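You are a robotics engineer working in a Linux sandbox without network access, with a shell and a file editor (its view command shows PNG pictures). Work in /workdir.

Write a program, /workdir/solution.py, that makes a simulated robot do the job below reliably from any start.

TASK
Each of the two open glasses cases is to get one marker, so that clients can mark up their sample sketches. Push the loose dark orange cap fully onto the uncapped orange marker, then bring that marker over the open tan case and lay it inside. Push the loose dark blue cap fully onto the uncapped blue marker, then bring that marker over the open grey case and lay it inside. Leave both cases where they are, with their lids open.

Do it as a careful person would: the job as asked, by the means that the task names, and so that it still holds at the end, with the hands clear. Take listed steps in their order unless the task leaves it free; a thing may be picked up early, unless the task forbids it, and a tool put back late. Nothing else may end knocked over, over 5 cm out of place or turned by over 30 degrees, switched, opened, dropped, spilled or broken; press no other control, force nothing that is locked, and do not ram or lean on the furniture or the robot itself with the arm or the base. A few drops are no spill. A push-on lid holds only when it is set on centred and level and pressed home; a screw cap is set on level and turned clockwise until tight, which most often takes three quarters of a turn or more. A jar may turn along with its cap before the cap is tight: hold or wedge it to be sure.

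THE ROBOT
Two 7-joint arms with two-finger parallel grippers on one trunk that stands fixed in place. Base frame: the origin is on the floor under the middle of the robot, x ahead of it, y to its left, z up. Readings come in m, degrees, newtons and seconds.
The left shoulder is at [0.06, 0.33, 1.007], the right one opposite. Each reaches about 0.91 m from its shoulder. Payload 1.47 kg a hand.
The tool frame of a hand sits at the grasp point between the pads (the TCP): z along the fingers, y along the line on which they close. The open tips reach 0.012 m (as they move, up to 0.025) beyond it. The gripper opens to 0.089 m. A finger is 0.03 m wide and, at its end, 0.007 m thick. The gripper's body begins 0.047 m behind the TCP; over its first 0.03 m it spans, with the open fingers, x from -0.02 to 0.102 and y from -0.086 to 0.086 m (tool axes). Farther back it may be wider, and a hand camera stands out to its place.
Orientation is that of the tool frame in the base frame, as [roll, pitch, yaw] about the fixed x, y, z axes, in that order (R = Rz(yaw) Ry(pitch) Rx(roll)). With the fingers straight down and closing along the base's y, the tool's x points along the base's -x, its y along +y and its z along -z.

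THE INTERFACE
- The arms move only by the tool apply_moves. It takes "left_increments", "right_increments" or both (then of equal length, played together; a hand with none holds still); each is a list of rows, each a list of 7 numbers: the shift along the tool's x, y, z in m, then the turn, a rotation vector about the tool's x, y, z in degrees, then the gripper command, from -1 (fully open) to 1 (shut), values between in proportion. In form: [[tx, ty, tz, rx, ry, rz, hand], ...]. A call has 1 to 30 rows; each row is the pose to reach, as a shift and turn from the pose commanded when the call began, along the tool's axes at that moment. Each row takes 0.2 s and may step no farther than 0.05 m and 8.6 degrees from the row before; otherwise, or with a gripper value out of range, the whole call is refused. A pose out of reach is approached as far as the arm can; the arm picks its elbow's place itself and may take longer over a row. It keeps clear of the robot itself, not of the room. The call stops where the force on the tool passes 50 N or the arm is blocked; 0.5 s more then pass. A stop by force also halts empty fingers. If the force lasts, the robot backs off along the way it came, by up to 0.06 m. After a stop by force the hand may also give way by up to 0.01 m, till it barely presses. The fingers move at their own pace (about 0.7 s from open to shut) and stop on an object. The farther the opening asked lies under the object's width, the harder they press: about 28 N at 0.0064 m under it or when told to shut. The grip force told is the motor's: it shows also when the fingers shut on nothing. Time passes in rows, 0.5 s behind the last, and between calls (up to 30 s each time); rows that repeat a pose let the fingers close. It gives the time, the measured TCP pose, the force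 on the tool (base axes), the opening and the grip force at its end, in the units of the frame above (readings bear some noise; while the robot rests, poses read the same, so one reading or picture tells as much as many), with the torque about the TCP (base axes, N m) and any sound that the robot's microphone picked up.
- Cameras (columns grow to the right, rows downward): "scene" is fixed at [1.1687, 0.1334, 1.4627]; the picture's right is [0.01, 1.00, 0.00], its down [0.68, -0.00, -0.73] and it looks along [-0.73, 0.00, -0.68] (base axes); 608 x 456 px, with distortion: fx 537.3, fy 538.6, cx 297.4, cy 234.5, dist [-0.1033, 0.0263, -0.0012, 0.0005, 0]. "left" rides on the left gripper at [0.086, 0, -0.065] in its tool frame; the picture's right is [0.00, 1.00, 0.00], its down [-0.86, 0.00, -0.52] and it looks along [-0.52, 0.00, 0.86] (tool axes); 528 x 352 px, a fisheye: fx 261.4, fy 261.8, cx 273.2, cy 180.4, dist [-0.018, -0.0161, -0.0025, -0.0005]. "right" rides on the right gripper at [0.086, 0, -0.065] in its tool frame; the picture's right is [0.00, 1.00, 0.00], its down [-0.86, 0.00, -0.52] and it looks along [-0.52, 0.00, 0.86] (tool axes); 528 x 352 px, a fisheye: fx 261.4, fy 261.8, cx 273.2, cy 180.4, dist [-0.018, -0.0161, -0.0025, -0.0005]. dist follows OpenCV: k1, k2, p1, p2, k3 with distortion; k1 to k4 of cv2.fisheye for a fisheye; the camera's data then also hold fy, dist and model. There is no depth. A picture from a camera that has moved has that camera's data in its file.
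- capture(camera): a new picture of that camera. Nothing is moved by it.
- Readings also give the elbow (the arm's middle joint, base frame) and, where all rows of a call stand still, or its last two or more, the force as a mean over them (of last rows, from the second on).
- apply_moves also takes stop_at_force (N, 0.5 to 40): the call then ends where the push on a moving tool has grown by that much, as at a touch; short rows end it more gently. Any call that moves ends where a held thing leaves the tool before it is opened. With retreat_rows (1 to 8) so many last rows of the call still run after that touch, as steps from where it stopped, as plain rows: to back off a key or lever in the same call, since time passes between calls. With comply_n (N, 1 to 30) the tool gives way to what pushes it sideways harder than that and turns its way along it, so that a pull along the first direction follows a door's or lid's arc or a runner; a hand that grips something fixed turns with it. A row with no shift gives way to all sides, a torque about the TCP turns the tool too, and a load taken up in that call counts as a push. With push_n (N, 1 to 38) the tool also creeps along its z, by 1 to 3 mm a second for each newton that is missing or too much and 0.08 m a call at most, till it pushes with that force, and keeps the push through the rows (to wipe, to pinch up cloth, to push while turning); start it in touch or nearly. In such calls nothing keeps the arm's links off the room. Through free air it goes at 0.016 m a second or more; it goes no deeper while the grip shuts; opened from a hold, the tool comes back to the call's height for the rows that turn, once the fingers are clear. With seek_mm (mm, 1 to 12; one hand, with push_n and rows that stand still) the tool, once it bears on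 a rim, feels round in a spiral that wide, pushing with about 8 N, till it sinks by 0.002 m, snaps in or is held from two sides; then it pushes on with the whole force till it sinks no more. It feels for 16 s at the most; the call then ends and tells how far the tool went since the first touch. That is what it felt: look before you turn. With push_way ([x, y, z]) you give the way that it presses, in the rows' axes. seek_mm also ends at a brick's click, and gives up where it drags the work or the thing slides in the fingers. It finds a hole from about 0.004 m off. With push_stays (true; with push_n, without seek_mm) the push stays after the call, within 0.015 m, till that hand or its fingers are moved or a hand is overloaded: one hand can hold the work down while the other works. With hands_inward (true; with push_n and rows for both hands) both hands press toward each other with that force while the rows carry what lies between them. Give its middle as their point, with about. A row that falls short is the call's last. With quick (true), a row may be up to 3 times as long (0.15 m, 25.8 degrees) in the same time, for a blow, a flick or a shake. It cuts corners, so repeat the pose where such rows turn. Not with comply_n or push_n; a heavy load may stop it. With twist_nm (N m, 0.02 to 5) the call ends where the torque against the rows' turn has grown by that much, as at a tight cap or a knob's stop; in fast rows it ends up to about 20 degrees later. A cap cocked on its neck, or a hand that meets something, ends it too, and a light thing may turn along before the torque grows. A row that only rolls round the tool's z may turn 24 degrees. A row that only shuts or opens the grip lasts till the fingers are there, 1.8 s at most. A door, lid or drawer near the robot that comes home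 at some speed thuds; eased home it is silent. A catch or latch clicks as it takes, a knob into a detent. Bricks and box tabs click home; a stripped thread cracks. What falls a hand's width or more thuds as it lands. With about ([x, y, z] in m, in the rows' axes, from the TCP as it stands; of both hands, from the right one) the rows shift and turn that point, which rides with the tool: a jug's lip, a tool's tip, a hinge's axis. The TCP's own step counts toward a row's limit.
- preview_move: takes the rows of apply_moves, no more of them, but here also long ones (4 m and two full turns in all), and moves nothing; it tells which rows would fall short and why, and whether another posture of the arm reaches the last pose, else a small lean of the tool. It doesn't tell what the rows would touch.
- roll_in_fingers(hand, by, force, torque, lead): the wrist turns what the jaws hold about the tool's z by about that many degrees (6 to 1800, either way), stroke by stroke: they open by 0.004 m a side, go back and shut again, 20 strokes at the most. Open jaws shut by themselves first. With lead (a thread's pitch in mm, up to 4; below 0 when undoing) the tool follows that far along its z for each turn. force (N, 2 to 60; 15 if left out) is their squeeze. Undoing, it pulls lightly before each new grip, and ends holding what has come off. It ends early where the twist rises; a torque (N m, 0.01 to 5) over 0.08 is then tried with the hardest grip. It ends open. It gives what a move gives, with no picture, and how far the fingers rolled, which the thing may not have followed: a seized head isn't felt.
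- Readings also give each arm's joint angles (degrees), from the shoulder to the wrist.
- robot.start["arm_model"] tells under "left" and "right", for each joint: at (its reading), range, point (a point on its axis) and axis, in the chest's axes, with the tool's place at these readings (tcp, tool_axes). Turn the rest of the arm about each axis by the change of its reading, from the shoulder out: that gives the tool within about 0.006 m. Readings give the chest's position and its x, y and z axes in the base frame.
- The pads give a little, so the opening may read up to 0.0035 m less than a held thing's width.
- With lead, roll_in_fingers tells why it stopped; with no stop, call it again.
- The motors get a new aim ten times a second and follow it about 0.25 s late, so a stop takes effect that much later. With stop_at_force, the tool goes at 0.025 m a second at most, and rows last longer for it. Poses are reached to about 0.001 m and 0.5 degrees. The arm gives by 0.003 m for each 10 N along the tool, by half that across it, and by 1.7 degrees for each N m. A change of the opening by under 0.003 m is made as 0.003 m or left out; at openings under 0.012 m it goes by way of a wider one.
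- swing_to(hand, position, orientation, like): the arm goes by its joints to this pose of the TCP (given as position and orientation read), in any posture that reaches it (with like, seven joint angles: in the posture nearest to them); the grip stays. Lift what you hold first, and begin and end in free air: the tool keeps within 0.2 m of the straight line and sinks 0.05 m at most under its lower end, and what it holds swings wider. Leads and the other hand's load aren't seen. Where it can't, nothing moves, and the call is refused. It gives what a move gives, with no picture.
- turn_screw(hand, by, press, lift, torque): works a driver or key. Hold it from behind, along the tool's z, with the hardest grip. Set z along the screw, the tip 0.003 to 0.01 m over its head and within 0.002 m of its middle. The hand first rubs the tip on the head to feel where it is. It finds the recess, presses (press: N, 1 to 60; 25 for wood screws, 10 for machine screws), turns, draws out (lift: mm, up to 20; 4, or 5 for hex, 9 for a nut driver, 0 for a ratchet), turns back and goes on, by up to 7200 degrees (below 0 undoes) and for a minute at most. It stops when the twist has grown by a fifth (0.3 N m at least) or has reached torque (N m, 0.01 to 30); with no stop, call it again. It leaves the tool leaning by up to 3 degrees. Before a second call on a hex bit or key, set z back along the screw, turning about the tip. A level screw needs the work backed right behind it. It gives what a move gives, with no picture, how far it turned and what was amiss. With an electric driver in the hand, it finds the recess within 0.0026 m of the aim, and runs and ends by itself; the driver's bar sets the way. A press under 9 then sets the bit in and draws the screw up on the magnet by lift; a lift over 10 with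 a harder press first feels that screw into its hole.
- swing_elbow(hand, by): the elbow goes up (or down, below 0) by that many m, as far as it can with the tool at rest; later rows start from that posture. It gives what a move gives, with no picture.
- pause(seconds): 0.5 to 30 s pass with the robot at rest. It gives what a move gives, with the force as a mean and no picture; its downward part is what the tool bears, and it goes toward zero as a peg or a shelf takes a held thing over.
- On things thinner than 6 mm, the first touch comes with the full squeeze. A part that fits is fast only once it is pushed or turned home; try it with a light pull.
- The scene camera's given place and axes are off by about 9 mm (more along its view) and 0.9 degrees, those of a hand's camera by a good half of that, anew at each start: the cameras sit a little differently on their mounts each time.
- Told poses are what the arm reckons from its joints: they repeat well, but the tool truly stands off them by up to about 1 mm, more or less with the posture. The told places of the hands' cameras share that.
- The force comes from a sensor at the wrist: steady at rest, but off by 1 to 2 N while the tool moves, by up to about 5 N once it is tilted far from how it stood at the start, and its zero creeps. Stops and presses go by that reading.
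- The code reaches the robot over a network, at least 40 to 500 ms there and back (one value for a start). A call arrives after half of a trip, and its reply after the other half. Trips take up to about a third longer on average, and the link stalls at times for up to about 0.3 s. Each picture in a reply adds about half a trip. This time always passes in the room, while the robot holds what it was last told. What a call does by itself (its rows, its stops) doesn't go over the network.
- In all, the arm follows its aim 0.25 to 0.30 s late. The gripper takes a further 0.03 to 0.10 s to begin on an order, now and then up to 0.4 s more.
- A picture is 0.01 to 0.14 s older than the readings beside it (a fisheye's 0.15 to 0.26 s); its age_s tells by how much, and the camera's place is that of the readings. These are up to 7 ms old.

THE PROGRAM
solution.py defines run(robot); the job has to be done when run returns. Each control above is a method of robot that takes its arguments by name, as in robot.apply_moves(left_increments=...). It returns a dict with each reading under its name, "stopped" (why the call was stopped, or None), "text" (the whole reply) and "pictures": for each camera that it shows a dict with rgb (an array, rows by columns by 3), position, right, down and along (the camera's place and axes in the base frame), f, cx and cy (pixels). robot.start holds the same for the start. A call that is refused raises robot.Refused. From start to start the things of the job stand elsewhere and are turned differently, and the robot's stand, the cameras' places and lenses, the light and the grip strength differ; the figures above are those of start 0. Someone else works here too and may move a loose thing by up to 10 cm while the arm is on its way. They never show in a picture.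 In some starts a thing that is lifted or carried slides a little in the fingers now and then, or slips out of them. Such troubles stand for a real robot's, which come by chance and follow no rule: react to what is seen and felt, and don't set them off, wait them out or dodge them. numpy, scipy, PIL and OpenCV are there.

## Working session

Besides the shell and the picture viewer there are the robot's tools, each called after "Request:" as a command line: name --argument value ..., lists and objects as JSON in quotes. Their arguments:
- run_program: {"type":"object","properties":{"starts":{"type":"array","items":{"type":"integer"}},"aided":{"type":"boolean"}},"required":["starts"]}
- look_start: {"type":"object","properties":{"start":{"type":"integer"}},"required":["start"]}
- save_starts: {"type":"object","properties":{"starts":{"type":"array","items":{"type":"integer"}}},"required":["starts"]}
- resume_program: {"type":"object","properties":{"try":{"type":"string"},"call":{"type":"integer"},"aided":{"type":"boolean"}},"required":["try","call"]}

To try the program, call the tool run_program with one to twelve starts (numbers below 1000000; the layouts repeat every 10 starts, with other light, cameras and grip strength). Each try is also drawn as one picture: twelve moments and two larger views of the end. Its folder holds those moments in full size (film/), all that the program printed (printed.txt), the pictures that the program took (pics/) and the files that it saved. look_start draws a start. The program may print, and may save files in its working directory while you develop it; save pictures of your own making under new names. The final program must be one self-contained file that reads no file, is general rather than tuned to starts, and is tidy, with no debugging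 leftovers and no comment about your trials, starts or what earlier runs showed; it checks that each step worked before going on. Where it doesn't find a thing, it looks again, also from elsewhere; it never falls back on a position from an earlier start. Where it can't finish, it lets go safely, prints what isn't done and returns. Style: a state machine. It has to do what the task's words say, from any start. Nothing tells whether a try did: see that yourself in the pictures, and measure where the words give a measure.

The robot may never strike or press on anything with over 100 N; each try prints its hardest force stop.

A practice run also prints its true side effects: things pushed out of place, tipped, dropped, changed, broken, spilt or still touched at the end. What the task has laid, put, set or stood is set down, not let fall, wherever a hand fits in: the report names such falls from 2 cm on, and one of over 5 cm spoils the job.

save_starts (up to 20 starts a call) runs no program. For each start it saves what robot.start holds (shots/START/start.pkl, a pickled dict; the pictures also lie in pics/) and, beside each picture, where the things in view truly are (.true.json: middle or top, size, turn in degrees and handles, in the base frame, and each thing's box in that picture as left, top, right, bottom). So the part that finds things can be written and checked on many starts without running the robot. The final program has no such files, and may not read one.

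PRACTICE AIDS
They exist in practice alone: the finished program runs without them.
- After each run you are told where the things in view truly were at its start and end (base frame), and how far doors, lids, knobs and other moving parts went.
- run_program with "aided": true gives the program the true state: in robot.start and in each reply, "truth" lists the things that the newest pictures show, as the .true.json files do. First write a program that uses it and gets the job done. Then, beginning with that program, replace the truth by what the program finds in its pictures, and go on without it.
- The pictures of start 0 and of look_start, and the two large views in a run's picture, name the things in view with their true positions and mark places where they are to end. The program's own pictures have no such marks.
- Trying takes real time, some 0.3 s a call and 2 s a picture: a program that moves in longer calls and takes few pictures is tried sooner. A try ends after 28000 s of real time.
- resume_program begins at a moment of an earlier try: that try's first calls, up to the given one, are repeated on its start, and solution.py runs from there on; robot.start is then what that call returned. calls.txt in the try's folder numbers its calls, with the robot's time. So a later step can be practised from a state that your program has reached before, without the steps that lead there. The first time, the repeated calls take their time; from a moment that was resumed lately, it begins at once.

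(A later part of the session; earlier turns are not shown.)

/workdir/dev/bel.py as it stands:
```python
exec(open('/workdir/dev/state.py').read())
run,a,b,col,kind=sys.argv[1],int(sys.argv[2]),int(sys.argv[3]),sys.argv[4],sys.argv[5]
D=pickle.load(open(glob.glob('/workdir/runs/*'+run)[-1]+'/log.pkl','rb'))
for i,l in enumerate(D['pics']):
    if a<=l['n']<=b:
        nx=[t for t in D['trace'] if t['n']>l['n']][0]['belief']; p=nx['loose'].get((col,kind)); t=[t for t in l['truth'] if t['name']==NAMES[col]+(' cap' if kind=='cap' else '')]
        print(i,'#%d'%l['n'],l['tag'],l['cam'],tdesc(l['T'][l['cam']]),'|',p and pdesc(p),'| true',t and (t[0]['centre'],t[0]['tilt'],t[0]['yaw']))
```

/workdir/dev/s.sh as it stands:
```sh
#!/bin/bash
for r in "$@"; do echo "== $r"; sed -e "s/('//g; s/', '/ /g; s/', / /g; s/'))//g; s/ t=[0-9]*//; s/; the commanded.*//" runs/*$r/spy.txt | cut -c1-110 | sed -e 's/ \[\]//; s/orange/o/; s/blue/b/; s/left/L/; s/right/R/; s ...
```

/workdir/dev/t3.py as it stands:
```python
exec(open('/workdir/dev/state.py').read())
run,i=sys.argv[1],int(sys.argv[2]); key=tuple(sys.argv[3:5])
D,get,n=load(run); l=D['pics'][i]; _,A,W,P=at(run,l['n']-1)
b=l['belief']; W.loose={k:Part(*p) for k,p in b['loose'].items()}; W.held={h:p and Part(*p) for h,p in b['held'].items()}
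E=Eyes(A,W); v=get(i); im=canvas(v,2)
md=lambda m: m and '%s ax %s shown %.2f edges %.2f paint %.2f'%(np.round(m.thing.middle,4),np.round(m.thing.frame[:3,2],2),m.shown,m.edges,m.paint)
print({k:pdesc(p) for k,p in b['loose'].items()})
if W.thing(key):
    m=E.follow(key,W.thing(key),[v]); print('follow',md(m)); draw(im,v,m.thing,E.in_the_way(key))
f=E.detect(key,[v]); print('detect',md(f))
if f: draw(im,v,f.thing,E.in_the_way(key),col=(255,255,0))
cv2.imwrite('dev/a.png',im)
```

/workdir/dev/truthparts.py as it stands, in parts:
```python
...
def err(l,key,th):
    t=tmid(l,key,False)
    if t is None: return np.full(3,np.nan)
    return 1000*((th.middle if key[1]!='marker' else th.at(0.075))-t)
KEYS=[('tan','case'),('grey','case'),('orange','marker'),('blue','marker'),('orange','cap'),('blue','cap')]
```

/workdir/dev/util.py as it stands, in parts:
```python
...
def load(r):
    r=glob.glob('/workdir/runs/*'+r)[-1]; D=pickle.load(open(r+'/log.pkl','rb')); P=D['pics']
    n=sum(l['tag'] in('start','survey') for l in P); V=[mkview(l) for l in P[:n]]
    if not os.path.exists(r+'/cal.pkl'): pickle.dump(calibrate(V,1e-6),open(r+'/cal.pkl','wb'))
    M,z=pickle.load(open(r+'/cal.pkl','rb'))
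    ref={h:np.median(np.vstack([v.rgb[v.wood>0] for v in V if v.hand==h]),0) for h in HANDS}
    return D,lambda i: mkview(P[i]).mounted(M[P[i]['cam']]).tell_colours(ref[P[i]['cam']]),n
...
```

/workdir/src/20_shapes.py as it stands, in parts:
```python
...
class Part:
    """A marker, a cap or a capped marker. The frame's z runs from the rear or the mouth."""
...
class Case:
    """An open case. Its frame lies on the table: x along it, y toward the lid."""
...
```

Request:
run_program --starts '[34,36,37,38,39,40,41,42,43]' --aided true

```text
start 34: the program ran to its end; ended at 645 s after 366 calls; force stops 0; side effects: none; picture: runs/014_start34/film.png
truly, at the start (base frame, m): carrot orange marker middle [0.695, -0.03, 0.758], turned -90.0 degrees; tan case top [0.577, 0.305, 0.752], turned 152.0 degrees; harbour blue marker middle [0.625, -0.08, 0.758], turned -90.0 degrees; grey case top [0.54, -0.221, 0.752], turned -90.0 degrees; tan case lid middle [0.548, 0.251, 0.808], turned to 100.0 degrees (shut 0.0, open 100.0); grey case lid middle [0.601, -0.221, 0.808], turned to 100.0 degrees (shut 0.0, open 100.0); grey glasses case middle [0.54, -0.221, 0.761], turned -90.0 degrees; tan glasses case middle [0.577, 0.305, 0.761], turned 152.0 degrees; harbour blue marker cap middle [0.58, 0.06, 0.769], turned -90.0 degrees; carrot orange marker cap middle [0.68, 0.05, 0.769], turned -90.0 degrees
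truly, at the end (base frame, m): carrot orange marker middle [0.574, 0.307, 0.76], turned 61.0 degrees; tan case top [0.577, 0.305, 0.752], turned 152.0 degrees; harbour blue marker middle [0.538, -0.225, 0.76], turned 0.0 degrees; grey case top [0.54, -0.221, 0.752], turned -90.0 degrees; tan case lid middle [0.548, 0.251, 0.808], turned to 100.0 degrees (shut 0.0, open 100.0); grey case lid middle [0.601, -0.221, 0.808], turned to 100.0 degrees (shut 0.0, open 100.0); carrot orange marker cap middle [0.63, 0.277, 0.76], turned -121.0 degrees; tan glasses case middle [0.577, 0.305, 0.761], turned 152.0 degrees; grey glasses case middle [0.54, -0.221, 0.761], turned -90.0 degrees; harbour blue marker cap middle [0.538, -0.161, 0.76], turned 180.0 degrees; eraser middle [0.83, -0.31, 0.756], turned -20.0 degrees; caliper slide middle [0.827, -0.417, 0.753], slid to 0.0 (shut 0.0, open 0.15); caliper middle [0.824, -0.484, 0.752], turned -90.0 degrees; black felt pen cap middle [0.886, -0.162, 0.757], turned -120.0 degrees; sunglasses sketch middle [1.018, 0.286, 0.75], its own corners [[0.844, 0.318, 0.75], [0.943, 0.126, 0.75], [1.191, 0.254, 0.75], [1.092, 0.446, 0.75]], 100% lying open
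truly, parts that move: tan case lid turns from 0 (shut) to 100 (open) degrees: 100 at the start, 100 to 100 on the way, 100 at the end; grey case lid turns from 0 (shut) to 100 (open) degrees: 100 at the start, 100 to 100 on the way, 100 at the end; caliper slide slides from 0 (shut) to 150 (open) mm: 0 at the start, 0 to 0 on the way, 0 at the end; ruler roller turns from 0 (shut) to 360 (open) degrees: 0.1 at the start, 0.1 to 0.1 on the way, 0.1 at the end
['The blue cap slipped out of the left hand.', 'Both markers are capped and lie in their cases.']

start 36: the program ran to its end; ended at 676 s after 386 calls; force stops 0; side effects: none; picture: runs/014_start36/film.png
truly, at the start (base frame, m): carrot orange marker middle [0.695, 0.02, 0.758], turned -90.0 degrees; tan case top [0.523, 0.247, 0.752], turned 16.0 degrees; harbour blue marker middle [0.625, -0.03, 0.758], turned -90.0 degrees; grey case top [0.604, -0.196, 0.752], turned 3.0 degrees; grey case lid middle [0.601, -0.135, 0.808], turned to 100.0 degrees (shut 0.0, open 100.0); grey glasses case middle [0.604, -0.196, 0.761], turned 3.0 degrees; tan case lid middle [0.506, 0.306, 0.808], turned to 100.0 degrees (shut 0.0, open 100.0); tan glasses case middle [0.523, 0.247, 0.761], turned 16.0 degrees; harbour blue marker cap middle [0.58, 0.11, 0.769], turned -90.0 degrees; eraser middle [0.83, -0.26, 0.756], turned -20.0 degrees; caliper slide middle [0.827, -0.367, 0.753], slid to 0.0 (shut 0.0, open 0.15); carrot orange marker cap middle [0.68, 0.1, 0.769], turned -90.0 degrees; caliper middle [0.824, -0.434, 0.752], turned -90.0 degrees; black felt pen cap middle [0.886, -0.112, 0.757], turned -120.0 degrees
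truly, at the end (base frame, m): carrot orange marker middle [0.52, 0.245, 0.76], turned -74.0 degrees; tan case top [0.523, 0.247, 0.752], turned 16.0 degrees; harbour blue marker middle [0.601, -0.195, 0.76], turned 93.0 degrees; grey case top [0.604, -0.196, 0.752], turned 3.0 degrees; tan case lid middle [0.506, 0.306, 0.808], turned to 100.0 degrees (shut 0.0, open 100.0); carrot orange marker cap middle [0.581, 0.262, 0.76], turned 99.0 degrees; tan glasses case middle [0.523, 0.247, 0.761], turned 16.0 degrees; grey glasses case middle [0.604, -0.196, 0.761], turned 3.0 degrees; harbour blue marker cap middle [0.664, -0.192, 0.76], turned 93.0 degrees; grey case lid middle [0.601, -0.135, 0.808], turned to 100.0 degrees (shut 0.0, open 100.0); caliper slide middle [0.827, -0.367, 0.753], slid to 0.0 (shut 0.0, open 0.15); eraser middle [0.83, -0.26, 0.756], turned -20.0 degrees; caliper middle [0.824, -0.434, 0.752], turned -90.0 degrees; black felt pen cap middle [0.886, -0.112, 0.757], turned -120.0 degrees; lens cloth middle [0.97, -0.5, 0.75], its own corners [[0.89, -0.431, 0.75], [0.9, -0.58, 0.75], [1.05, -0.57, 0.75], [1.04, -0.42, 0.75]], 100% lying open; sunglasses sketch middle [1.018, 0.336, 0.75], its own corners [[0.844, 0.368, 0.75], [0.943, 0.176, 0.75], [1.191, 0.304, 0.75], [1.092, 0.496, 0.75]], 100% lying open
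truly, parts that move: grey case lid turns from 0 (shut) to 100 (open) degrees: 100 at the start, 100 to 100 on the way, 100 at the end; tan case lid turns from 0 (shut) to 100 (open) degrees: 100 at the start, 100 to 100 on the way, 100 at the end; caliper slide slides from 0 (shut) to 150 (open) mm: 0 at the start, 0 to 0 on the way, 0 at the end; ruler roller turns from 0 (shut) to 360 (open) degrees: 0.1 at the start, 0.1 to 0.1 on the way, 0.1 at the end
['The blue cap slipped out of the left hand.', 'Both markers are capped and lie in their cases.']

start 37: the program ran to its end; ended at 491 s after 306 calls; force stops 0; side effects: none; picture: runs/014_start37/film.png
truly, at the start (base frame, m): carrot orange marker middle [0.645, 0.02, 0.758], turned -90.0 degrees; tan case top [0.642, 0.174, 0.752], turned -11.0 degrees; harbour blue marker middle [0.575, -0.03, 0.758], turned -90.0 degrees; grey case top [0.497, -0.247, 0.752], turned -120.0 degrees; harbour blue marker cap middle [0.53, 0.11, 0.769], turned -90.0 degrees; grey case lid middle [0.55, -0.277, 0.808], turned to 100.0 degrees (shut 0.0, open 100.0); grey glasses case middle [0.497, -0.247, 0.761], turned -120.0 degrees; tan case lid middle [0.654, 0.234, 0.808], turned to 100.0 degrees (shut 0.0, open 100.0); carrot orange marker cap middle [0.63, 0.1, 0.769], turned -90.0 degrees; tan glasses case middle [0.642, 0.174, 0.761], turned -11.0 degrees
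truly, at the end (base frame, m): carrot orange marker middle [0.637, 0.169, 0.76], turned -100.0 degrees; tan case top [0.642, 0.174, 0.752], turned -11.0 degrees; harbour blue marker middle [0.493, -0.248, 0.76], turned -30.0 degrees; grey case top [0.498, -0.246, 0.752], turned -120.0 degrees; grey case lid middle [0.551, -0.276, 0.808], turned to 100.0 degrees (shut 0.0, open 100.0); tan case lid middle [0.654, 0.234, 0.808], turned to 100.0 degrees (shut 0.0, open 100.0); grey glasses case middle [0.498, -0.246, 0.761], turned -120.0 degrees; harbour blue marker cap middle [0.525, -0.192, 0.76], turned -26.0 degrees; tan glasses case middle [0.642, 0.174, 0.761], turned -11.0 degrees; carrot orange marker cap middle [0.7, 0.158, 0.76], turned -100.0 degrees; caliper slide middle [0.777, -0.367, 0.753], slid to 0.0 (shut 0.0, open 0.15); eraser middle [0.78, -0.26, 0.756], turned -20.0 degrees; caliper middle [0.774, -0.434, 0.752], turned -90.0 degrees; black felt pen cap middle [0.836, -0.112, 0.757], turned -120.0 degrees
truly, parts that move: grey case lid turns from 0 (shut) to 100 (open) degrees: 100 at the start, 100 to 100 on the way, 100 at the end; tan case lid turns from 0 (shut) to 100 (open) degrees: 100 at the start, 100 to 100 on the way, 100 at the end; caliper slide slides from 0 (shut) to 150 (open) mm: 0 at the start, 0 to 0 on the way, 0 at the end; ruler roller turns from 0 (shut) to 360 (open) degrees: 0.1 at the start, 0.1 to 0.1 on the way, 0.1 at the end
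['Both markers are capped and lie in their cases.']

start 38: the program ran to its end; ended at 567 s after 305 calls; force stops 0; side effects: none; picture: runs/014_start38/film.png
truly, at the start (base frame, m): carrot orange marker middle [0.595, -0.03, 0.758], turned -90.0 degrees; tan case top [0.423, 0.247, 0.752], turned 53.0 degrees; harbour blue marker middle [0.525, -0.08, 0.758], turned -90.0 degrees; grey case top [0.421, -0.281, 0.752], turned -102.0 degrees; tan case lid middle [0.374, 0.283, 0.808], turned to 100.0 degrees (shut 0.0, open 100.0); tan glasses case middle [0.423, 0.247, 0.761], turned 53.0 degrees; grey case lid middle [0.481, -0.293, 0.808], turned to 100.0 degrees (shut 0.0, open 100.0); harbour blue marker cap middle [0.48, 0.06, 0.769], turned -90.0 degrees; grey glasses case middle [0.421, -0.281, 0.761], turned -102.0 degrees; carrot orange marker cap middle [0.58, 0.05, 0.769], turned -90.0 degrees; eraser middle [0.73, -0.31, 0.756], turned -20.0 degrees
truly, at the end (base frame, m): carrot orange marker middle [0.419, 0.246, 0.76], turned -37.0 degrees; tan case top [0.423, 0.247, 0.752], turned 53.0 degrees; harbour blue marker middle [0.417, -0.277, 0.76], turned 168.0 degrees; grey case lid middle [0.481, -0.293, 0.808], turned to 100.0 degrees (shut 0.0, open 100.0); carrot orange marker cap middle [0.457, 0.296, 0.76], turned 143.0 degrees; tan case lid middle [0.374, 0.283, 0.808], turned to 100.0 degrees (shut 0.0, open 100.0); grey glasses case middle [0.421, -0.281, 0.761], turned -102.0 degrees; harbour blue marker cap middle [0.403, -0.339, 0.76], turned -12.0 degrees; tan glasses case middle [0.423, 0.247, 0.761], turned 53.0 degrees; eraser middle [0.73, -0.31, 0.756], turned -20.0 degrees; caliper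 slide middle [0.727, -0.417, 0.753], slid to 0.0 (shut 0.0, open 0.15); caliper middle [0.724, -0.484, 0.752], turned -90.0 degrees; sunglasses sketch middle [0.918, 0.286, 0.75], its own corners [[0.744, 0.318, 0.75], [0.843, 0.126, 0.75], [1.091, 0.254, 0.75], [0.992, 0.446, 0.75]], 100% lying open
truly, parts that move: tan case lid turns from 0 (shut) to 100 (open) degrees: 100 at the start, 100 to 100 on the way, 100 at the end; grey case lid turns from 0 (shut) to 100 (open) degrees: 100 at the start, 100 to 100 on the way, 100 at the end; caliper slide slides from 0 (shut) to 150 (open) mm: 0 at the start, 0 to 0 on the way, 0 at the end; ruler roller turns from 0 (shut) to 360 (open) degrees: 0.1 at the start, 0.1 to 0.1 on the way, 0.1 at the end
['Both markers are capped and lie in their cases.']

start 39: the program ran to its end; ended at 496 s after 311 calls; force stops 0; side effects: none; picture: runs/014_start39/film.png
truly, at the start (base frame, m): carrot orange marker middle [0.645, -0.03, 0.758], turned -90.0 degrees; tan case top [0.643, 0.296, 0.752], turned 100.0 degrees; harbour blue marker middle [0.575, -0.08, 0.758], turned -90.0 degrees; grey case top [0.615, -0.292, 0.752], turned -174.0 degrees; grey case lid middle [0.622, -0.353, 0.808], turned to 100.0 degrees (shut 0.0, open 100.0); grey glasses case middle [0.615, -0.292, 0.761], turned -174.0 degrees; eraser middle [0.78, -0.31, 0.756], turned -20.0 degrees; black felt pen cap middle [0.836, -0.162, 0.757], turned -120.0 degrees; tan case lid middle [0.583, 0.285, 0.808], turned to 100.0 degrees (shut 0.0, open 100.0); carrot orange marker cap middle [0.63, 0.05, 0.769], turned -90.0 degrees; harbour blue marker cap middle [0.53, 0.06, 0.769], turned -90.0 degrees; caliper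 slide middle [0.777, -0.417, 0.753], slid to 0.0 (shut 0.0, open 0.15); caliper middle [0.774, -0.484, 0.752], turned -90.0 degrees; tan glasses case middle [0.643, 0.296, 0.761], turned 100.0 degrees; ruler roller middle [0.955, -0.058, 0.759], turned to 0.1 degrees (shut 0.0, open 360.0); rolling ruler middle [0.973, -0.048, 0.76], turned -61.0 degrees
truly, at the end (base frame, m): carrot orange marker middle [0.643, 0.292, 0.76], turned 10.0 degrees; tan case top [0.643, 0.295, 0.752], turned 100.0 degrees; harbour blue marker middle [0.612, -0.29, 0.76], turned -84.0 degrees; grey case top [0.615, -0.292, 0.752], turned -174.0 degrees; tan case lid middle [0.583, 0.284, 0.808], turned to 100.0 degrees (shut 0.0, open 100.0); grey case lid middle [0.622, -0.353, 0.808], turned to 100.0 degrees (shut 0.0, open 100.0); grey glasses case middle [0.615, -0.292, 0.761], turned -174.0 degrees; carrot orange marker cap middle [0.631, 0.354, 0.76], turned 10.0 degrees; tan glasses case middle [0.643, 0.295, 0.761], turned 100.0 degrees; harbour blue marker cap middle [0.675, -0.283, 0.76], turned -84.0 degrees; eraser middle [0.78, -0.31, 0.756], turned -20.0 degrees; caliper slide middle [0.777, -0.417, 0.753], slid to 0.0 (shut 0.0, open 0.15); caliper middle [0.774, -0.484, 0.752], turned -90.0 degrees; black felt pen cap middle [0.836, -0.162, 0.757], turned -120.0 degrees
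truly, parts that move: grey case lid turns from 0 (shut) to 100 (open) degrees: 100 at the start, 100 to 100 on the way, 100 at the end; tan case lid turns from 0 (shut) to 100 (open) degrees: 100 at the start, 100 to 100 on the way, 100 at the end; caliper slide slides from 0 (shut) to 150 (open) mm: 0 at the start, 0 to 0 on the way, 0 at the end; ruler roller turns from 0 (shut) to 360 (open) degrees: 0.1 at the start, 0.1 to 0.1 on the way, 0.1 at the end
['Both markers are capped and lie in their cases.']

start 40: the program ran to its end; ended at 597 s after 317 calls; force stops 0; side effects: none; picture: runs/014_start40/film.png
truly, at the start (base frame, m): carrot orange marker middle [0.695, 0.02, 0.758], turned -90.0 degrees; tan case top [0.58, 0.4, 0.752], turned -40.0 degrees; harbour blue marker middle [0.625, -0.03, 0.758], turned -90.0 degrees; grey case top [0.524, -0.138, 0.752], turned -18.0 degrees; grey case lid middle [0.543, -0.08, 0.808], turned to 100.0 degrees (shut 0.0, open 100.0); grey glasses case middle [0.524, -0.138, 0.761], turned -18.0 degrees; tan case lid middle [0.619, 0.447, 0.808], turned to 100.0 degrees (shut 0.0, open 100.0); tan glasses case middle [0.58, 0.4, 0.761], turned -40.0 degrees; harbour blue marker cap middle [0.58, 0.11, 0.769], turned -90.0 degrees; carrot orange marker cap middle [0.68, 0.1, 0.769], turned -90.0 degrees; eraser middle [0.83, -0.26, 0.756], turned -20.0 degrees
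truly, at the end (base frame, m): carrot orange marker middle [0.578, 0.403, 0.76], turned -130.0 degrees; tan case top [0.58, 0.4, 0.752], turned -40.0 degrees; harbour blue marker middle [0.52, -0.139, 0.76], turned -108.0 degrees; grey case top [0.524, -0.138, 0.752], turned -18.0 degrees; carrot orange marker cap middle [0.627, 0.362, 0.76], turned 88.0 degrees; tan case lid middle [0.619, 0.447, 0.808], turned to 100.0 degrees (shut 0.0, open 100.0); tan glasses case middle [0.58, 0.4, 0.761], turned -40.0 degrees; harbour blue marker cap middle [0.58, -0.159, 0.76], turned 163.0 degrees; grey glasses case middle [0.524, -0.138, 0.761], turned -18.0 degrees; caliper slide middle [0.827, -0.367, 0.753], slid to 0.0 (shut 0.0, open 0.15); grey case lid middle [0.543, -0.08, 0.808], turned to 100.0 degrees (shut 0.0, open 100.0); eraser middle [0.83, -0.26, 0.756], turned -20.0 degrees; caliper middle [0.824, -0.434, 0.752], turned -90.0 degrees; black felt pen cap middle [0.886, -0.112, 0.757], turned -120.0 degrees
truly, parts that move: grey case lid turns from 0 (shut) to 100 (open) degrees: 100 at the start, 100 to 100 on the way, 100 at the end; tan case lid turns from 0 (shut) to 100 (open) degrees: 100 at the start, 100 to 100 on the way, 100 at the end; caliper slide slides from 0 (shut) to 150 (open) mm: 0 at the start, 0 to 0 on the way, 0 at the end; ruler roller turns from 0 (shut) to 360 (open) degrees: 0.1 at the start, 0.1 to 0.1 on the way, 0.1 at the end
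['The orange cap slipped out of the right hand.', 'Both markers are capped and lie in their cases.']

start 41: the program ran to its end; ended at 565 s after 309 calls; force stops 0; side effects: none; picture: runs/014_start41/film.png
truly, at the start (base frame, m): carrot orange marker middle [0.695, 0.02, 0.758], turned -90.0 degrees; tan case top [0.593, 0.279, 0.752], turned 72.0 degrees; harbour blue marker middle [0.625, -0.03, 0.758], turned -90.0 degrees; grey case top [0.643, -0.177, 0.752], turned -23.0 degrees; tan case lid middle [0.535, 0.297, 0.808], turned to 100.0 degrees (shut 0.0, open 100.0); tan glasses case middle [0.593, 0.279, 0.761], turned 72.0 degrees; harbour blue marker cap middle [0.58, 0.11, 0.769], turned -90.0 degrees; carrot orange marker cap middle [0.68, 0.1, 0.769], turned -90.0 degrees; grey case lid middle [0.667, -0.121, 0.808], turned to 100.0 degrees (shut 0.0, open 100.0); grey glasses case middle [0.643, -0.177, 0.761], turned -23.0 degrees
truly, at the end (base frame, m): carrot orange marker middle [0.59, 0.276, 0.76], turned -17.0 degrees; tan case top [0.593, 0.279, 0.752], turned 72.0 degrees; harbour blue marker middle [0.641, -0.175, 0.76], turned -113.0 degrees; grey case top [0.641, -0.18, 0.752], turned -23.0 degrees; tan case lid middle [0.535, 0.297, 0.808], turned to 100.0 degrees (shut 0.0, open 100.0); carrot orange marker cap middle [0.609, 0.337, 0.76], turned -17.0 degrees; tan glasses case middle [0.593, 0.279, 0.761], turned 72.0 degrees; harbour blue marker cap middle [0.699, -0.2, 0.76], turned -113.0 degrees; grey glasses case middle [0.641, -0.18, 0.761], turned -23.0 degrees; grey case lid middle [0.665, -0.124, 0.808], turned to 100.0 degrees (shut 0.0, open 100.0); caliper slide middle [0.827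, -0.367, 0.753], slid to 0.0 (shut 0.0, open 0.15); eraser middle [0.83, -0.26, 0.756], turned -20.0 degrees; caliper middle [0.824, -0.434, 0.752], turned -90.0 degrees; black felt pen cap middle [0.886, -0.112, 0.757], turned -120.0 degrees; lens cloth middle [0.97, -0.5, 0.75], its own corners [[0.89, -0.431, 0.75], [0.9, -0.58, 0.75], [1.05, -0.57, 0.75], [1.04, -0.42, 0.75]], 100% lying open; sunglasses sketch middle [1.018, 0.336, 0.75], its own corners [[0.844, 0.368, 0.75], [0.943, 0.176, 0.75], [1.191, 0.304, 0.75], [1.092, 0.496, 0.75]], 100% lying open
truly, parts that move: tan case lid turns from 0 (shut) to 100 (open) degrees: 100 at the start, 100 to 100 on the way, 100 at the end; grey case lid turns from 0 (shut) to 100 (open) degrees: 100 at the start, 100 to 100 on the way, 100 at the end; caliper slide slides from 0 (shut) to 150 (open) mm: 0 at the start, 0 to 0 on the way, 0 at the end; ruler roller turns from 0 (shut) to 360 (open) degrees: 0.1 at the start, 0.1 to 0.1 on the way, 0.1 at the end
['Both markers are capped and lie in their cases.']

start 42: the program ran to its end; ended at 507 s after 310 calls; force stops 0; side effects: none; picture: runs/014_start42/film.png
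truly, at the start (base frame, m): carrot orange marker middle [0.695, -0.03, 0.758], turned -90.0 degrees; tan case top [0.492, 0.247, 0.752], turned -62.0 degrees; harbour blue marker middle [0.625, -0.08, 0.758], turned -90.0 degrees; grey case top [0.669, -0.182, 0.752], turned -20.0 degrees; tan case lid middle [0.546, 0.276, 0.808], turned to 100.0 degrees (shut 0.0, open 100.0); tan glasses case middle [0.492, 0.247, 0.761], turned -62.0 degrees; harbour blue marker cap middle [0.58, 0.06, 0.769], turned -90.0 degrees; carrot orange marker cap middle [0.68, 0.05, 0.769], turned -90.0 degrees; grey case lid middle [0.689, -0.125, 0.808], turned to 100.0 degrees (shut 0.0, open 100.0); grey glasses case middle [0.669, -0.182, 0.761], turned -20.0 degrees
truly, at the end (base frame, m): carrot orange marker middle [0.49, 0.248, 0.76], turned -152.0 degrees; tan case top [0.492, 0.246, 0.752], turned -62.0 degrees; harbour blue marker middle [0.665, -0.184, 0.76], turned -109.0 degrees; grey case top [0.669, -0.182, 0.752], turned -20.0 degrees; tan case lid middle [0.546, 0.275, 0.808], turned to 100.0 degrees (shut 0.0, open 100.0); tan glasses case middle [0.492, 0.246, 0.761], turned -62.0 degrees; grey glasses case middle [0.669, -0.182, 0.761], turned -20.0 degrees; harbour blue marker cap middle [0.725, -0.205, 0.76], turned -109.0 degrees; carrot orange marker cap middle [0.52, 0.192, 0.76], turned -160.0 degrees; grey case lid middle [0.689, -0.125, 0.808], turned to 100.0 degrees (shut 0.0, open 100.0); eraser middle [0.83, -0.31, 0.756], turned -20.0 degrees; caliper slide middle [0.827, -0.417, 0.753], slid to 0.0 (shut 0.0, open 0.15); caliper middle [0.824, -0.484, 0.752], turned -90.0 degrees; black felt pen cap middle [0.886, -0.162, 0.757], turned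 -120.0 degrees; sunglasses sketch middle [1.018, 0.286, 0.75], its own corners [[0.844, 0.318, 0.75], [0.943, 0.126, 0.75], [1.191, 0.254, 0.75], [1.092, 0.446, 0.75]], 100% lying open; blank sheet middle [0.884, 0.632, 0.75], its own corners [[0.854, 0.806, 0.75], [0.708, 0.647, 0.75], [0.913, 0.458, 0.75], [1.06, 0.617, 0.75]], 100% lying open
truly, parts that move: tan case lid turns from 0 (shut) to 100 (open) degrees: 100 at the start, 100 to 100 on the way, 100 at the end; grey case lid turns from 0 (shut) to 100 (open) degrees: 100 at the start, 100 to 100 on the way, 100 at the end; caliper slide slides from 0 (shut) to 150 (open) mm: 0 at the start, 0 to 0 on the way, 0 at the end; ruler roller turns from 0 (shut) to 360 (open) degrees: 0.1 at the start, 0.1 to 0.1 on the way, 0.1 at the end
['Both markers are capped and lie in their cases.']

start 43: the program ran to its end; ended at 622 s after 322 calls; force stops 0; side effects: none; picture: runs/014_start43/film.png
truly, at the start (base frame, m): carrot orange marker middle [0.695, -0.03, 0.758], turned -90.0 degrees; tan case top [0.688, 0.165, 0.752], turned 80.0 degrees; harbour blue marker middle [0.625, -0.08, 0.758], turned -90.0 degrees; grey case top [0.615, -0.241, 0.752], turned -156.0 degrees; tan case lid middle [0.628, 0.175, 0.808], turned to 100.0 degrees (shut 0.0, open 100.0); grey case lid middle [0.64, -0.297, 0.808], turned to 100.0 degrees (shut 0.0, open 100.0); grey glasses case middle [0.615, -0.241, 0.761], turned -156.0 degrees; harbour blue marker cap middle [0.58, 0.06, 0.769], turned -90.0 degrees; tan glasses case middle [0.688, 0.165, 0.761], turned 80.0 degrees; carrot orange marker cap middle [0.68, 0.05, 0.769], turned -90.0 degrees; eraser middle [0.83, -0.31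, 0.756], turned -20.0 degrees; black felt pen cap middle [0.886, -0.162, 0.757], turned -120.0 degrees; caliper slide middle [0.827, -0.417, 0.753], slid to 0.0 (shut 0.0, open 0.15)
truly, at the end (base frame, m): carrot orange marker middle [0.691, 0.17, 0.76], turned 170.0 degrees; tan case top [0.688, 0.166, 0.752], turned 80.0 degrees; harbour blue marker middle [0.611, -0.241, 0.76], turned -66.0 degrees; grey case top [0.615, -0.241, 0.752], turned -156.0 degrees; grey case lid middle [0.64, -0.297, 0.808], turned to 100.0 degrees (shut 0.0, open 100.0); grey glasses case middle [0.615, -0.241, 0.761], turned -156.0 degrees; tan case lid middle [0.628, 0.176, 0.808], turned to 100.0 degrees (shut 0.0, open 100.0); harbour blue marker cap middle [0.669, -0.215, 0.76], turned -66.0 degrees; tan glasses case middle [0.688, 0.166, 0.761], turned 80.0 degrees; eraser middle [0.83, -0.31, 0.756], turned -20.0 degrees; carrot orange marker cap middle [0.679, 0.107, 0.76], turned -10.0 degrees; caliper slide middle [0.827, -0.417, 0.753], slid to 0.0 (shut 0.0, open 0.15); caliper middle [0.824, -0.484, 0.752], turned -90.0 degrees; black felt pen cap middle [0.886, -0.162, 0.757], turned -120.0 degrees; sunglasses sketch middle [1.018, 0.286, 0.75], its own corners [[0.844, 0.318, 0.75], [0.943, 0.126, 0.75], [1.191, 0.254, 0.75], [1.092, 0.446, 0.75]], 100% lying open
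truly, parts that move: tan case lid turns from 0 (shut) to 100 (open) degrees: 100 at the start, 100 to 100 on the way, 100 at the end; grey case lid turns from 0 (shut) to 100 (open) degrees: 100 at the start, 100 to 100 on the way, 100 at the end; caliper slide slides from 0 (shut) to 150 (open) mm: 0 at the start, 0 to 0 on the way, 0 at the end; ruler roller turns from 0 (shut) to 360 (open) degrees: 0.1 at the start, 0.1 to 0.1 on the way, 0.1 at the end
['Both markers are capped and lie in their cases.']
```

```bash
cd /workdir && export OMP_NUM_THREADS=1 OPENBLAS_NUM_THREADS=1; sed -i "s#/cpu \[0-9\]\\\\./d;#/cpu [0-9]\\\\./d; /snap/d; /Both/d; /held thing/d; /survey/d; /confirm/d; /finish/d; s/^\#//;#" dev/s.sh; dev/s.sh 014_start{34,36,37,38,39,40,41,42,43} | sed 's/the force on the tool change/F/g; s/ slipped out of the . hand./ SLIP/g'
cat > dev/anom.py <<'EOF'
exec(open('/workdir/dev/state.py').read())
for run in sys.argv[1:]:
    D=pickle.load(open(glob.glob('/workdir/runs/*'+run)[-1]+'/log.pkl','rb')); out=[]; last={}
    for i,l in enumerate(D['pics']):
        nx=[t for t in D['trace'] if t['n']>l['n']]
        if l['tag'] in('start','survey') or not nx: continue
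        b=nx[0]['belief']; held={(p[1],'cap' if p[0]=='cap' else 'marker') for p in [*b['held'].values(),*l['belief']['held'].values()] if p}
        for key in KEYS:
            th=(Case(key[0],b['cases'][key[0]]) if key[0] in b['cases'] else None) if key[1]=='case' else (Part(*b['loose'][key]) if key in b['loose'] else None)
            if key in held: continue
            capped=any(p and p[0]=='capped' and p[1]==key[0] for p in [*b['loose'].values(),*b['held'].values()])
            if key[1]=='cap' and capped: continue
            if th is None: s='lost'
            else:
                e=err(l,key,th); s='%.0f'%np.linalg.norm(e) if np.linalg.norm(e)>5 else ''
                if np.isnan(e[0]): continue
            if s!=last.get(key,''): out.append('%d#%d %s%s:%s'%(i,l['n'],key[0][0],key[1][:3],s or 'ok'))
            last[key]=s
    print(run,'; '.join(out))
EOF
python3 dev/anom.py 014_start{34,36,37,38,39,40,41,42,43}
```

```text
== 014_start34
9 take L o m;21 sd;31 take L o cap;44 sd;54 take L o cap;65 sd;74 slip_on;93 search;97 take L o cap;106 sd;115 slip_on;139 press;174 take L o m;187 lay;198 take R b m;211 sd;221 take L b cap;234 sd;243 take L b cap;The b cap SLIP;254 search;258 take L b cap;269 sd;278 slip_on;301 press;308 press;341 take R b m;352 lay;
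== 014_start36
9 take L o m;21 sd;31 take L o cap;42 sd;51 take L o cap;63 sd;72 slip_on;99 press;133 take L o m;148 lay;158 take R b m;171 sd;181 take L b cap;195 sd;The b cap SLIP;199 search;204 take L b cap;214 sd;223 slip_on;250 search;254 take R b m;268 sd;278 take L b cap;291 sd;300 slip_on;327 press;358 take R b m;370 lay;
== 014_start37
9 take L o m;21 sd;30 take R o cap;44 sd;54 take R o cap;64 sd;73 slip_on;96 press;104 press;138 take L o m;149 lay;159 take R b m;170 sd;179 take L b cap;193 sd;202 take L b cap;212 sd;222 slip_on;246 press;253 press;282 take R b m;294 lay;
== 014_start38
9 take L o m;22 sd;31 take L o cap;44 sd;54 take L o cap;66 sd;75 slip_on;99 press;134 take L o m;148 lay;159 take R b m;170 sd;179 take L b cap;193 sd; #200 F;203 take L b cap;215 sd;224 slip_on;245 press;277 take R b m;290 lay;
== 014_start39
9 take L o m;23 sd;32 take L o cap;43 sd;52 take L o cap;64 sd;73 slip_on;101 press;137 take L o m;150 lay;160 take R b m;174 sd;183 take L b cap;196 sd;205 take L b cap;217 sd;227 slip_on;256 press;287 take R b m;299 lay;
== 014_start40
9 take L o m;21 sd;31 take R o cap;44 sd;The o cap SLIP;48 search;54 take L o cap;66 sd;76 slip_on;104 press;137 take L o m;149 lay;159 take R b m;171 sd; #178 F;181 take L b cap;193 sd;203 take L b cap;215 sd;224 slip_on;249 press;256 press;292 take R b m;304 lay;
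== 014_start41
9 take L o m;24 sd;34 take L o cap;48 sd;59 take L o cap;71 sd;80 slip_on;106 press;141 take L o m;154 lay;165 take R b m;177 sd;186 take L b cap;198 sd;208 take L b cap;219 sd;228 slip_on;251 press;283 take R b m;296 lay;
== 014_start42
9 take L o m;23 sd;33 take L o cap;44 sd;54 take L o cap;66 sd;75 slip_on;98 press;134 take L o m;146 lay;157 take R b m;170 sd;179 take L b cap;193 sd;202 take L b cap;214 sd;223 slip_on;251 press;283 take R b m;297 lay;
== 014_start43
9 take L o m;23 sd;33 take L o cap;42 sd;51 search;58 take L o cap;73 sd;82 slip_on;107 press;137 take L o m;151 lay;163 take R b m;176 sd;186 take R b cap;199 sd; #207 F;210 take R b cap;223 sd; #230 F;233 slip_on;255 press;292 take R b m;306 lay;
014_start34 23#78 omar:59; 26#90 omar:lost; 28#97 omar:ok; 39#136 omar:7; 40#139 omar:ok; 73#298 bmar:12; 74#301 bmar:11; 75#307 bmar:ok
014_start36 54#230 bmar:99; 59#250 bmar:lost; 60#254 bmar:ok
014_start37 28#93 omar:11; 30#103 omar:ok; 61#243 bmar:7; 63#252 bmar:ok
014_start38 59#242 bmar:11; 60#245 bmar:ok
014_start39 28#98 omar:7; 29#101 omar:ok
014_start40 58#246 bmar:7; 59#249 bmar:8; 60#255 bmar:ok
014_start41 
014_start42 28#95 omar:6; 29#98 omar:ok; 59#248 bmar:6; 60#251 bmar:ok
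014_start43 17#51 ocap:lost; 18#58 ocap:ok
```

```bash
cd /workdir; export OMP_NUM_THREADS=1 OPENBLAS_NUM_THREADS=1; python3 dev/bel.py 014_start34 70 98 orange marker | cut -c1-190; python3 dev/bel.py 014_start36 218 255 blue marker | cut -c1-190;  python3 dev/bel.py 014_start43 40 60 orange cap | cut -c1-190; cat dev/show.py
```

```text
22 #74 set_down left [0.52  0.106 0.822] yaw -90 lean 2 | marker [ 0.5199 -0.0002  0.7576] ax [0.01 1.   0.  ] | true ([0.521, 0.001, 0.758], 90, 0.0)
23 #78 slip_on left [0.52  0.106 0.821] yaw -90 lean 0 | marker [ 0.5199 -0.0002  0.7576] ax [0.01 1.   0.  ] | true ([0.47, -0.031, 0.758], 90, 177.0)
24 #83 slip_on left [0.519 0.106 0.776] yaw -90 lean 0 | marker [ 0.5199 -0.0002  0.7576] ax [0.01 1.   0.  ] | true ([0.47, -0.031, 0.758], 90, 177.0)
25 #88 slip_on left [0.521 0.102 0.776] yaw -91 lean 0 | marker [ 0.5199 -0.0002  0.7576] ax [0.01 1.   0.  ] | true ([0.47, -0.031, 0.758], 90, 177.0)
26 #90 slip_on left [0.521 0.091 0.776] yaw -91 lean 0 | None | true ([0.47, -0.031, 0.758], 90, 177.0)
27 #93 slip_on left [0.521 0.091 0.821] yaw -91 lean 0 | None | true ([0.47, -0.031, 0.758], 90, 177.0)
28 #97 search left [0.488 0.024 0.92 ] yaw -36 lean 20 | marker [ 0.4696 -0.0321  0.7576] ax [0.06 1.   0.  ] | true ([0.47, -0.031, 0.758], 90, 177.0)
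51 #218 set_down left [0.62  0.146 0.797] yaw -90 lean 2 | marker [0.6202 0.0403 0.7576] ax [0. 1. 0.] | true ([0.62, 0.041, 0.758], 90, 0.0)
52 #223 set_down left [0.621 0.146 0.822] yaw -90 lean 2 | marker [0.6205 0.0398 0.7576] ax [0.01 1.   0.  ] | true ([0.62, 0.041, 0.758], 90, 0.0)
53 #227 slip_on left [0.621 0.148 0.822] yaw -90 lean 0 | marker [0.6206 0.0398 0.7576] ax [0.01 1.   0.  ] | true ([0.62, 0.041, 0.758], 90, 0.0)
54 #230 slip_on left [0.621 0.147 0.776] yaw -90 lean 0 | marker [0.6206 0.0398 0.7576] ax [0.01 1.   0.  ] | true ([0.577, -0.049, 0.758], 90, 180.0)
55 #235 slip_on left [0.621 0.143 0.778] yaw -90 lean 0 | marker [0.6206 0.0398 0.7576] ax [0.01 1.   0.  ] | true ([0.577, -0.049, 0.758], 90, 180.0)
56 #239 slip_on left [0.621 0.131 0.777] yaw -90 lean 0 | marker [0.6206 0.0398 0.7576] ax [0.01 1.   0.  ] | true ([0.577, -0.049, 0.758], 90, 180.0)
57 #243 slip_on left [0.621 0.122 0.777] yaw -90 lean 0 | marker [0.6206 0.0398 0.7576] ax [0.01 1.   0.  ] | true ([0.577, -0.049, 0.758], 90, 180.0)
58 #247 slip_on left [0.621 0.108 0.777] yaw -90 lean 0 | marker [0.6206 0.0398 0.7576] ax [0.01 1.   0.  ] | true ([0.577, -0.049, 0.758], 90, 180.0)
59 #250 slip_on left [0.62  0.109 0.822] yaw -90 lean 0 | None | true ([0.577, -0.049, 0.758], 90, 180.0)
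60 #254 search left [0.585 0.058 0.92 ] yaw -28 lean 20 | marker [ 0.5771 -0.0493  0.7576] ax [0. 1. 0.] | true ([0.577, -0.049, 0.758], 90, 180.0)
14 #40 take left [0.669 0.034 0.783] yaw 56 lean 50 | cap [0.6803 0.0502 0.7695] ax [0. 0. 1.] | true ([0.68, 0.05, 0.769], 0, -90.0)
15 #43 set_down left [0.669 0.035 0.827] yaw 56 lean 50 | None | true ([0.68, 0.051, 0.814], 0, -90.0)
16 #46 set_down left [ 0.68  -0.011  0.803] yaw 90 lean 30 | None | true ([0.68, -0.021, 0.781], 80, -14.0)
17 #51 set_down left [ 0.68  -0.01   0.828] yaw 90 lean 30 | None | true ([0.673, -0.021, 0.757], 92, 174.0)
18 #58 search right [ 0.645 -0.038  0.919] yaw 27 lean 20 | cap [ 0.6731 -0.0207  0.7569] ax [ 0.05  1.   -0.04] | true ([0.673, -0.021, 0.757], 92, 174.0)
exec(open('dev/util.py').read())
ims=[]
for a in sys.argv[2:]:
    r,idx=a.split(':'); D=pickle.load(open(glob.glob('runs/*'+r)[-1]+'/log.pkl','rb'))
    for i in idx.split(','):
        l=D['pics'][int(i)]; im=np.ascontiguousarray(l['pic']['rgb'][...,::-1]); cv2.putText(im,'%s %s %s #%d'%(r,i,l['tag'],l['n']),(5,15),0,0.45,(0,255,0)); ims.append(im)
cv2.imwrite('dev/a.png',grid(ims,int(sys.argv[1])))
```

```bash
cd /workdir && export OMP_NUM_THREADS=1 OPENBLAS_NUM_THREADS=1; python3 dev/show.py 3 014_start36:53,54,56 014_start34:23,25 014_start43:17; for i in 54 56; do python3 dev/t3.py 014_start36 $i blue marker | tail -2; done; for i in 23 25; do python3 dev/t3.py 014_start34 $i orange marker | tail -2; done;  python3 dev/t3.py 014_start43 17 orange cap | tail -2; python3 dev/show.py 3 014_start36:53,54,56 014_start34:23,25 014_start43:17
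```

```text
follow [0.618  0.0493 0.7576] ax [-0.01  1.    0.  ] shown 0.50 edges 0.10 paint 0.00
detect None
follow [0.6186 0.0617 0.7576] ax [0.02 1.   0.  ] shown 0.56 edges 0.25 paint 0.00
detect None
follow [0.5246 0.0068 0.7576] ax [0.04 1.   0.  ] shown 0.56 edges 0.11 paint 0.03
detect None
follow [0.5192 0.0014 0.7576] ax [-0.01  1.    0.  ] shown 0.50 edges 0.09 paint 0.04
detect [0.7077 0.1415 0.7576] ax [-0.5  -0.87  0.  ] shown 1.00 edges 0.11 paint 0.45
follow [ 0.6787 -0.02    0.7569] ax [-0.01  1.   -0.04] shown 1.00 edges 0.27 paint 0.63
detect [ 0.6738 -0.0091  0.7695] ax [ 0.  0. -1.] shown 1.00 edges 0.56 paint 0.69
```

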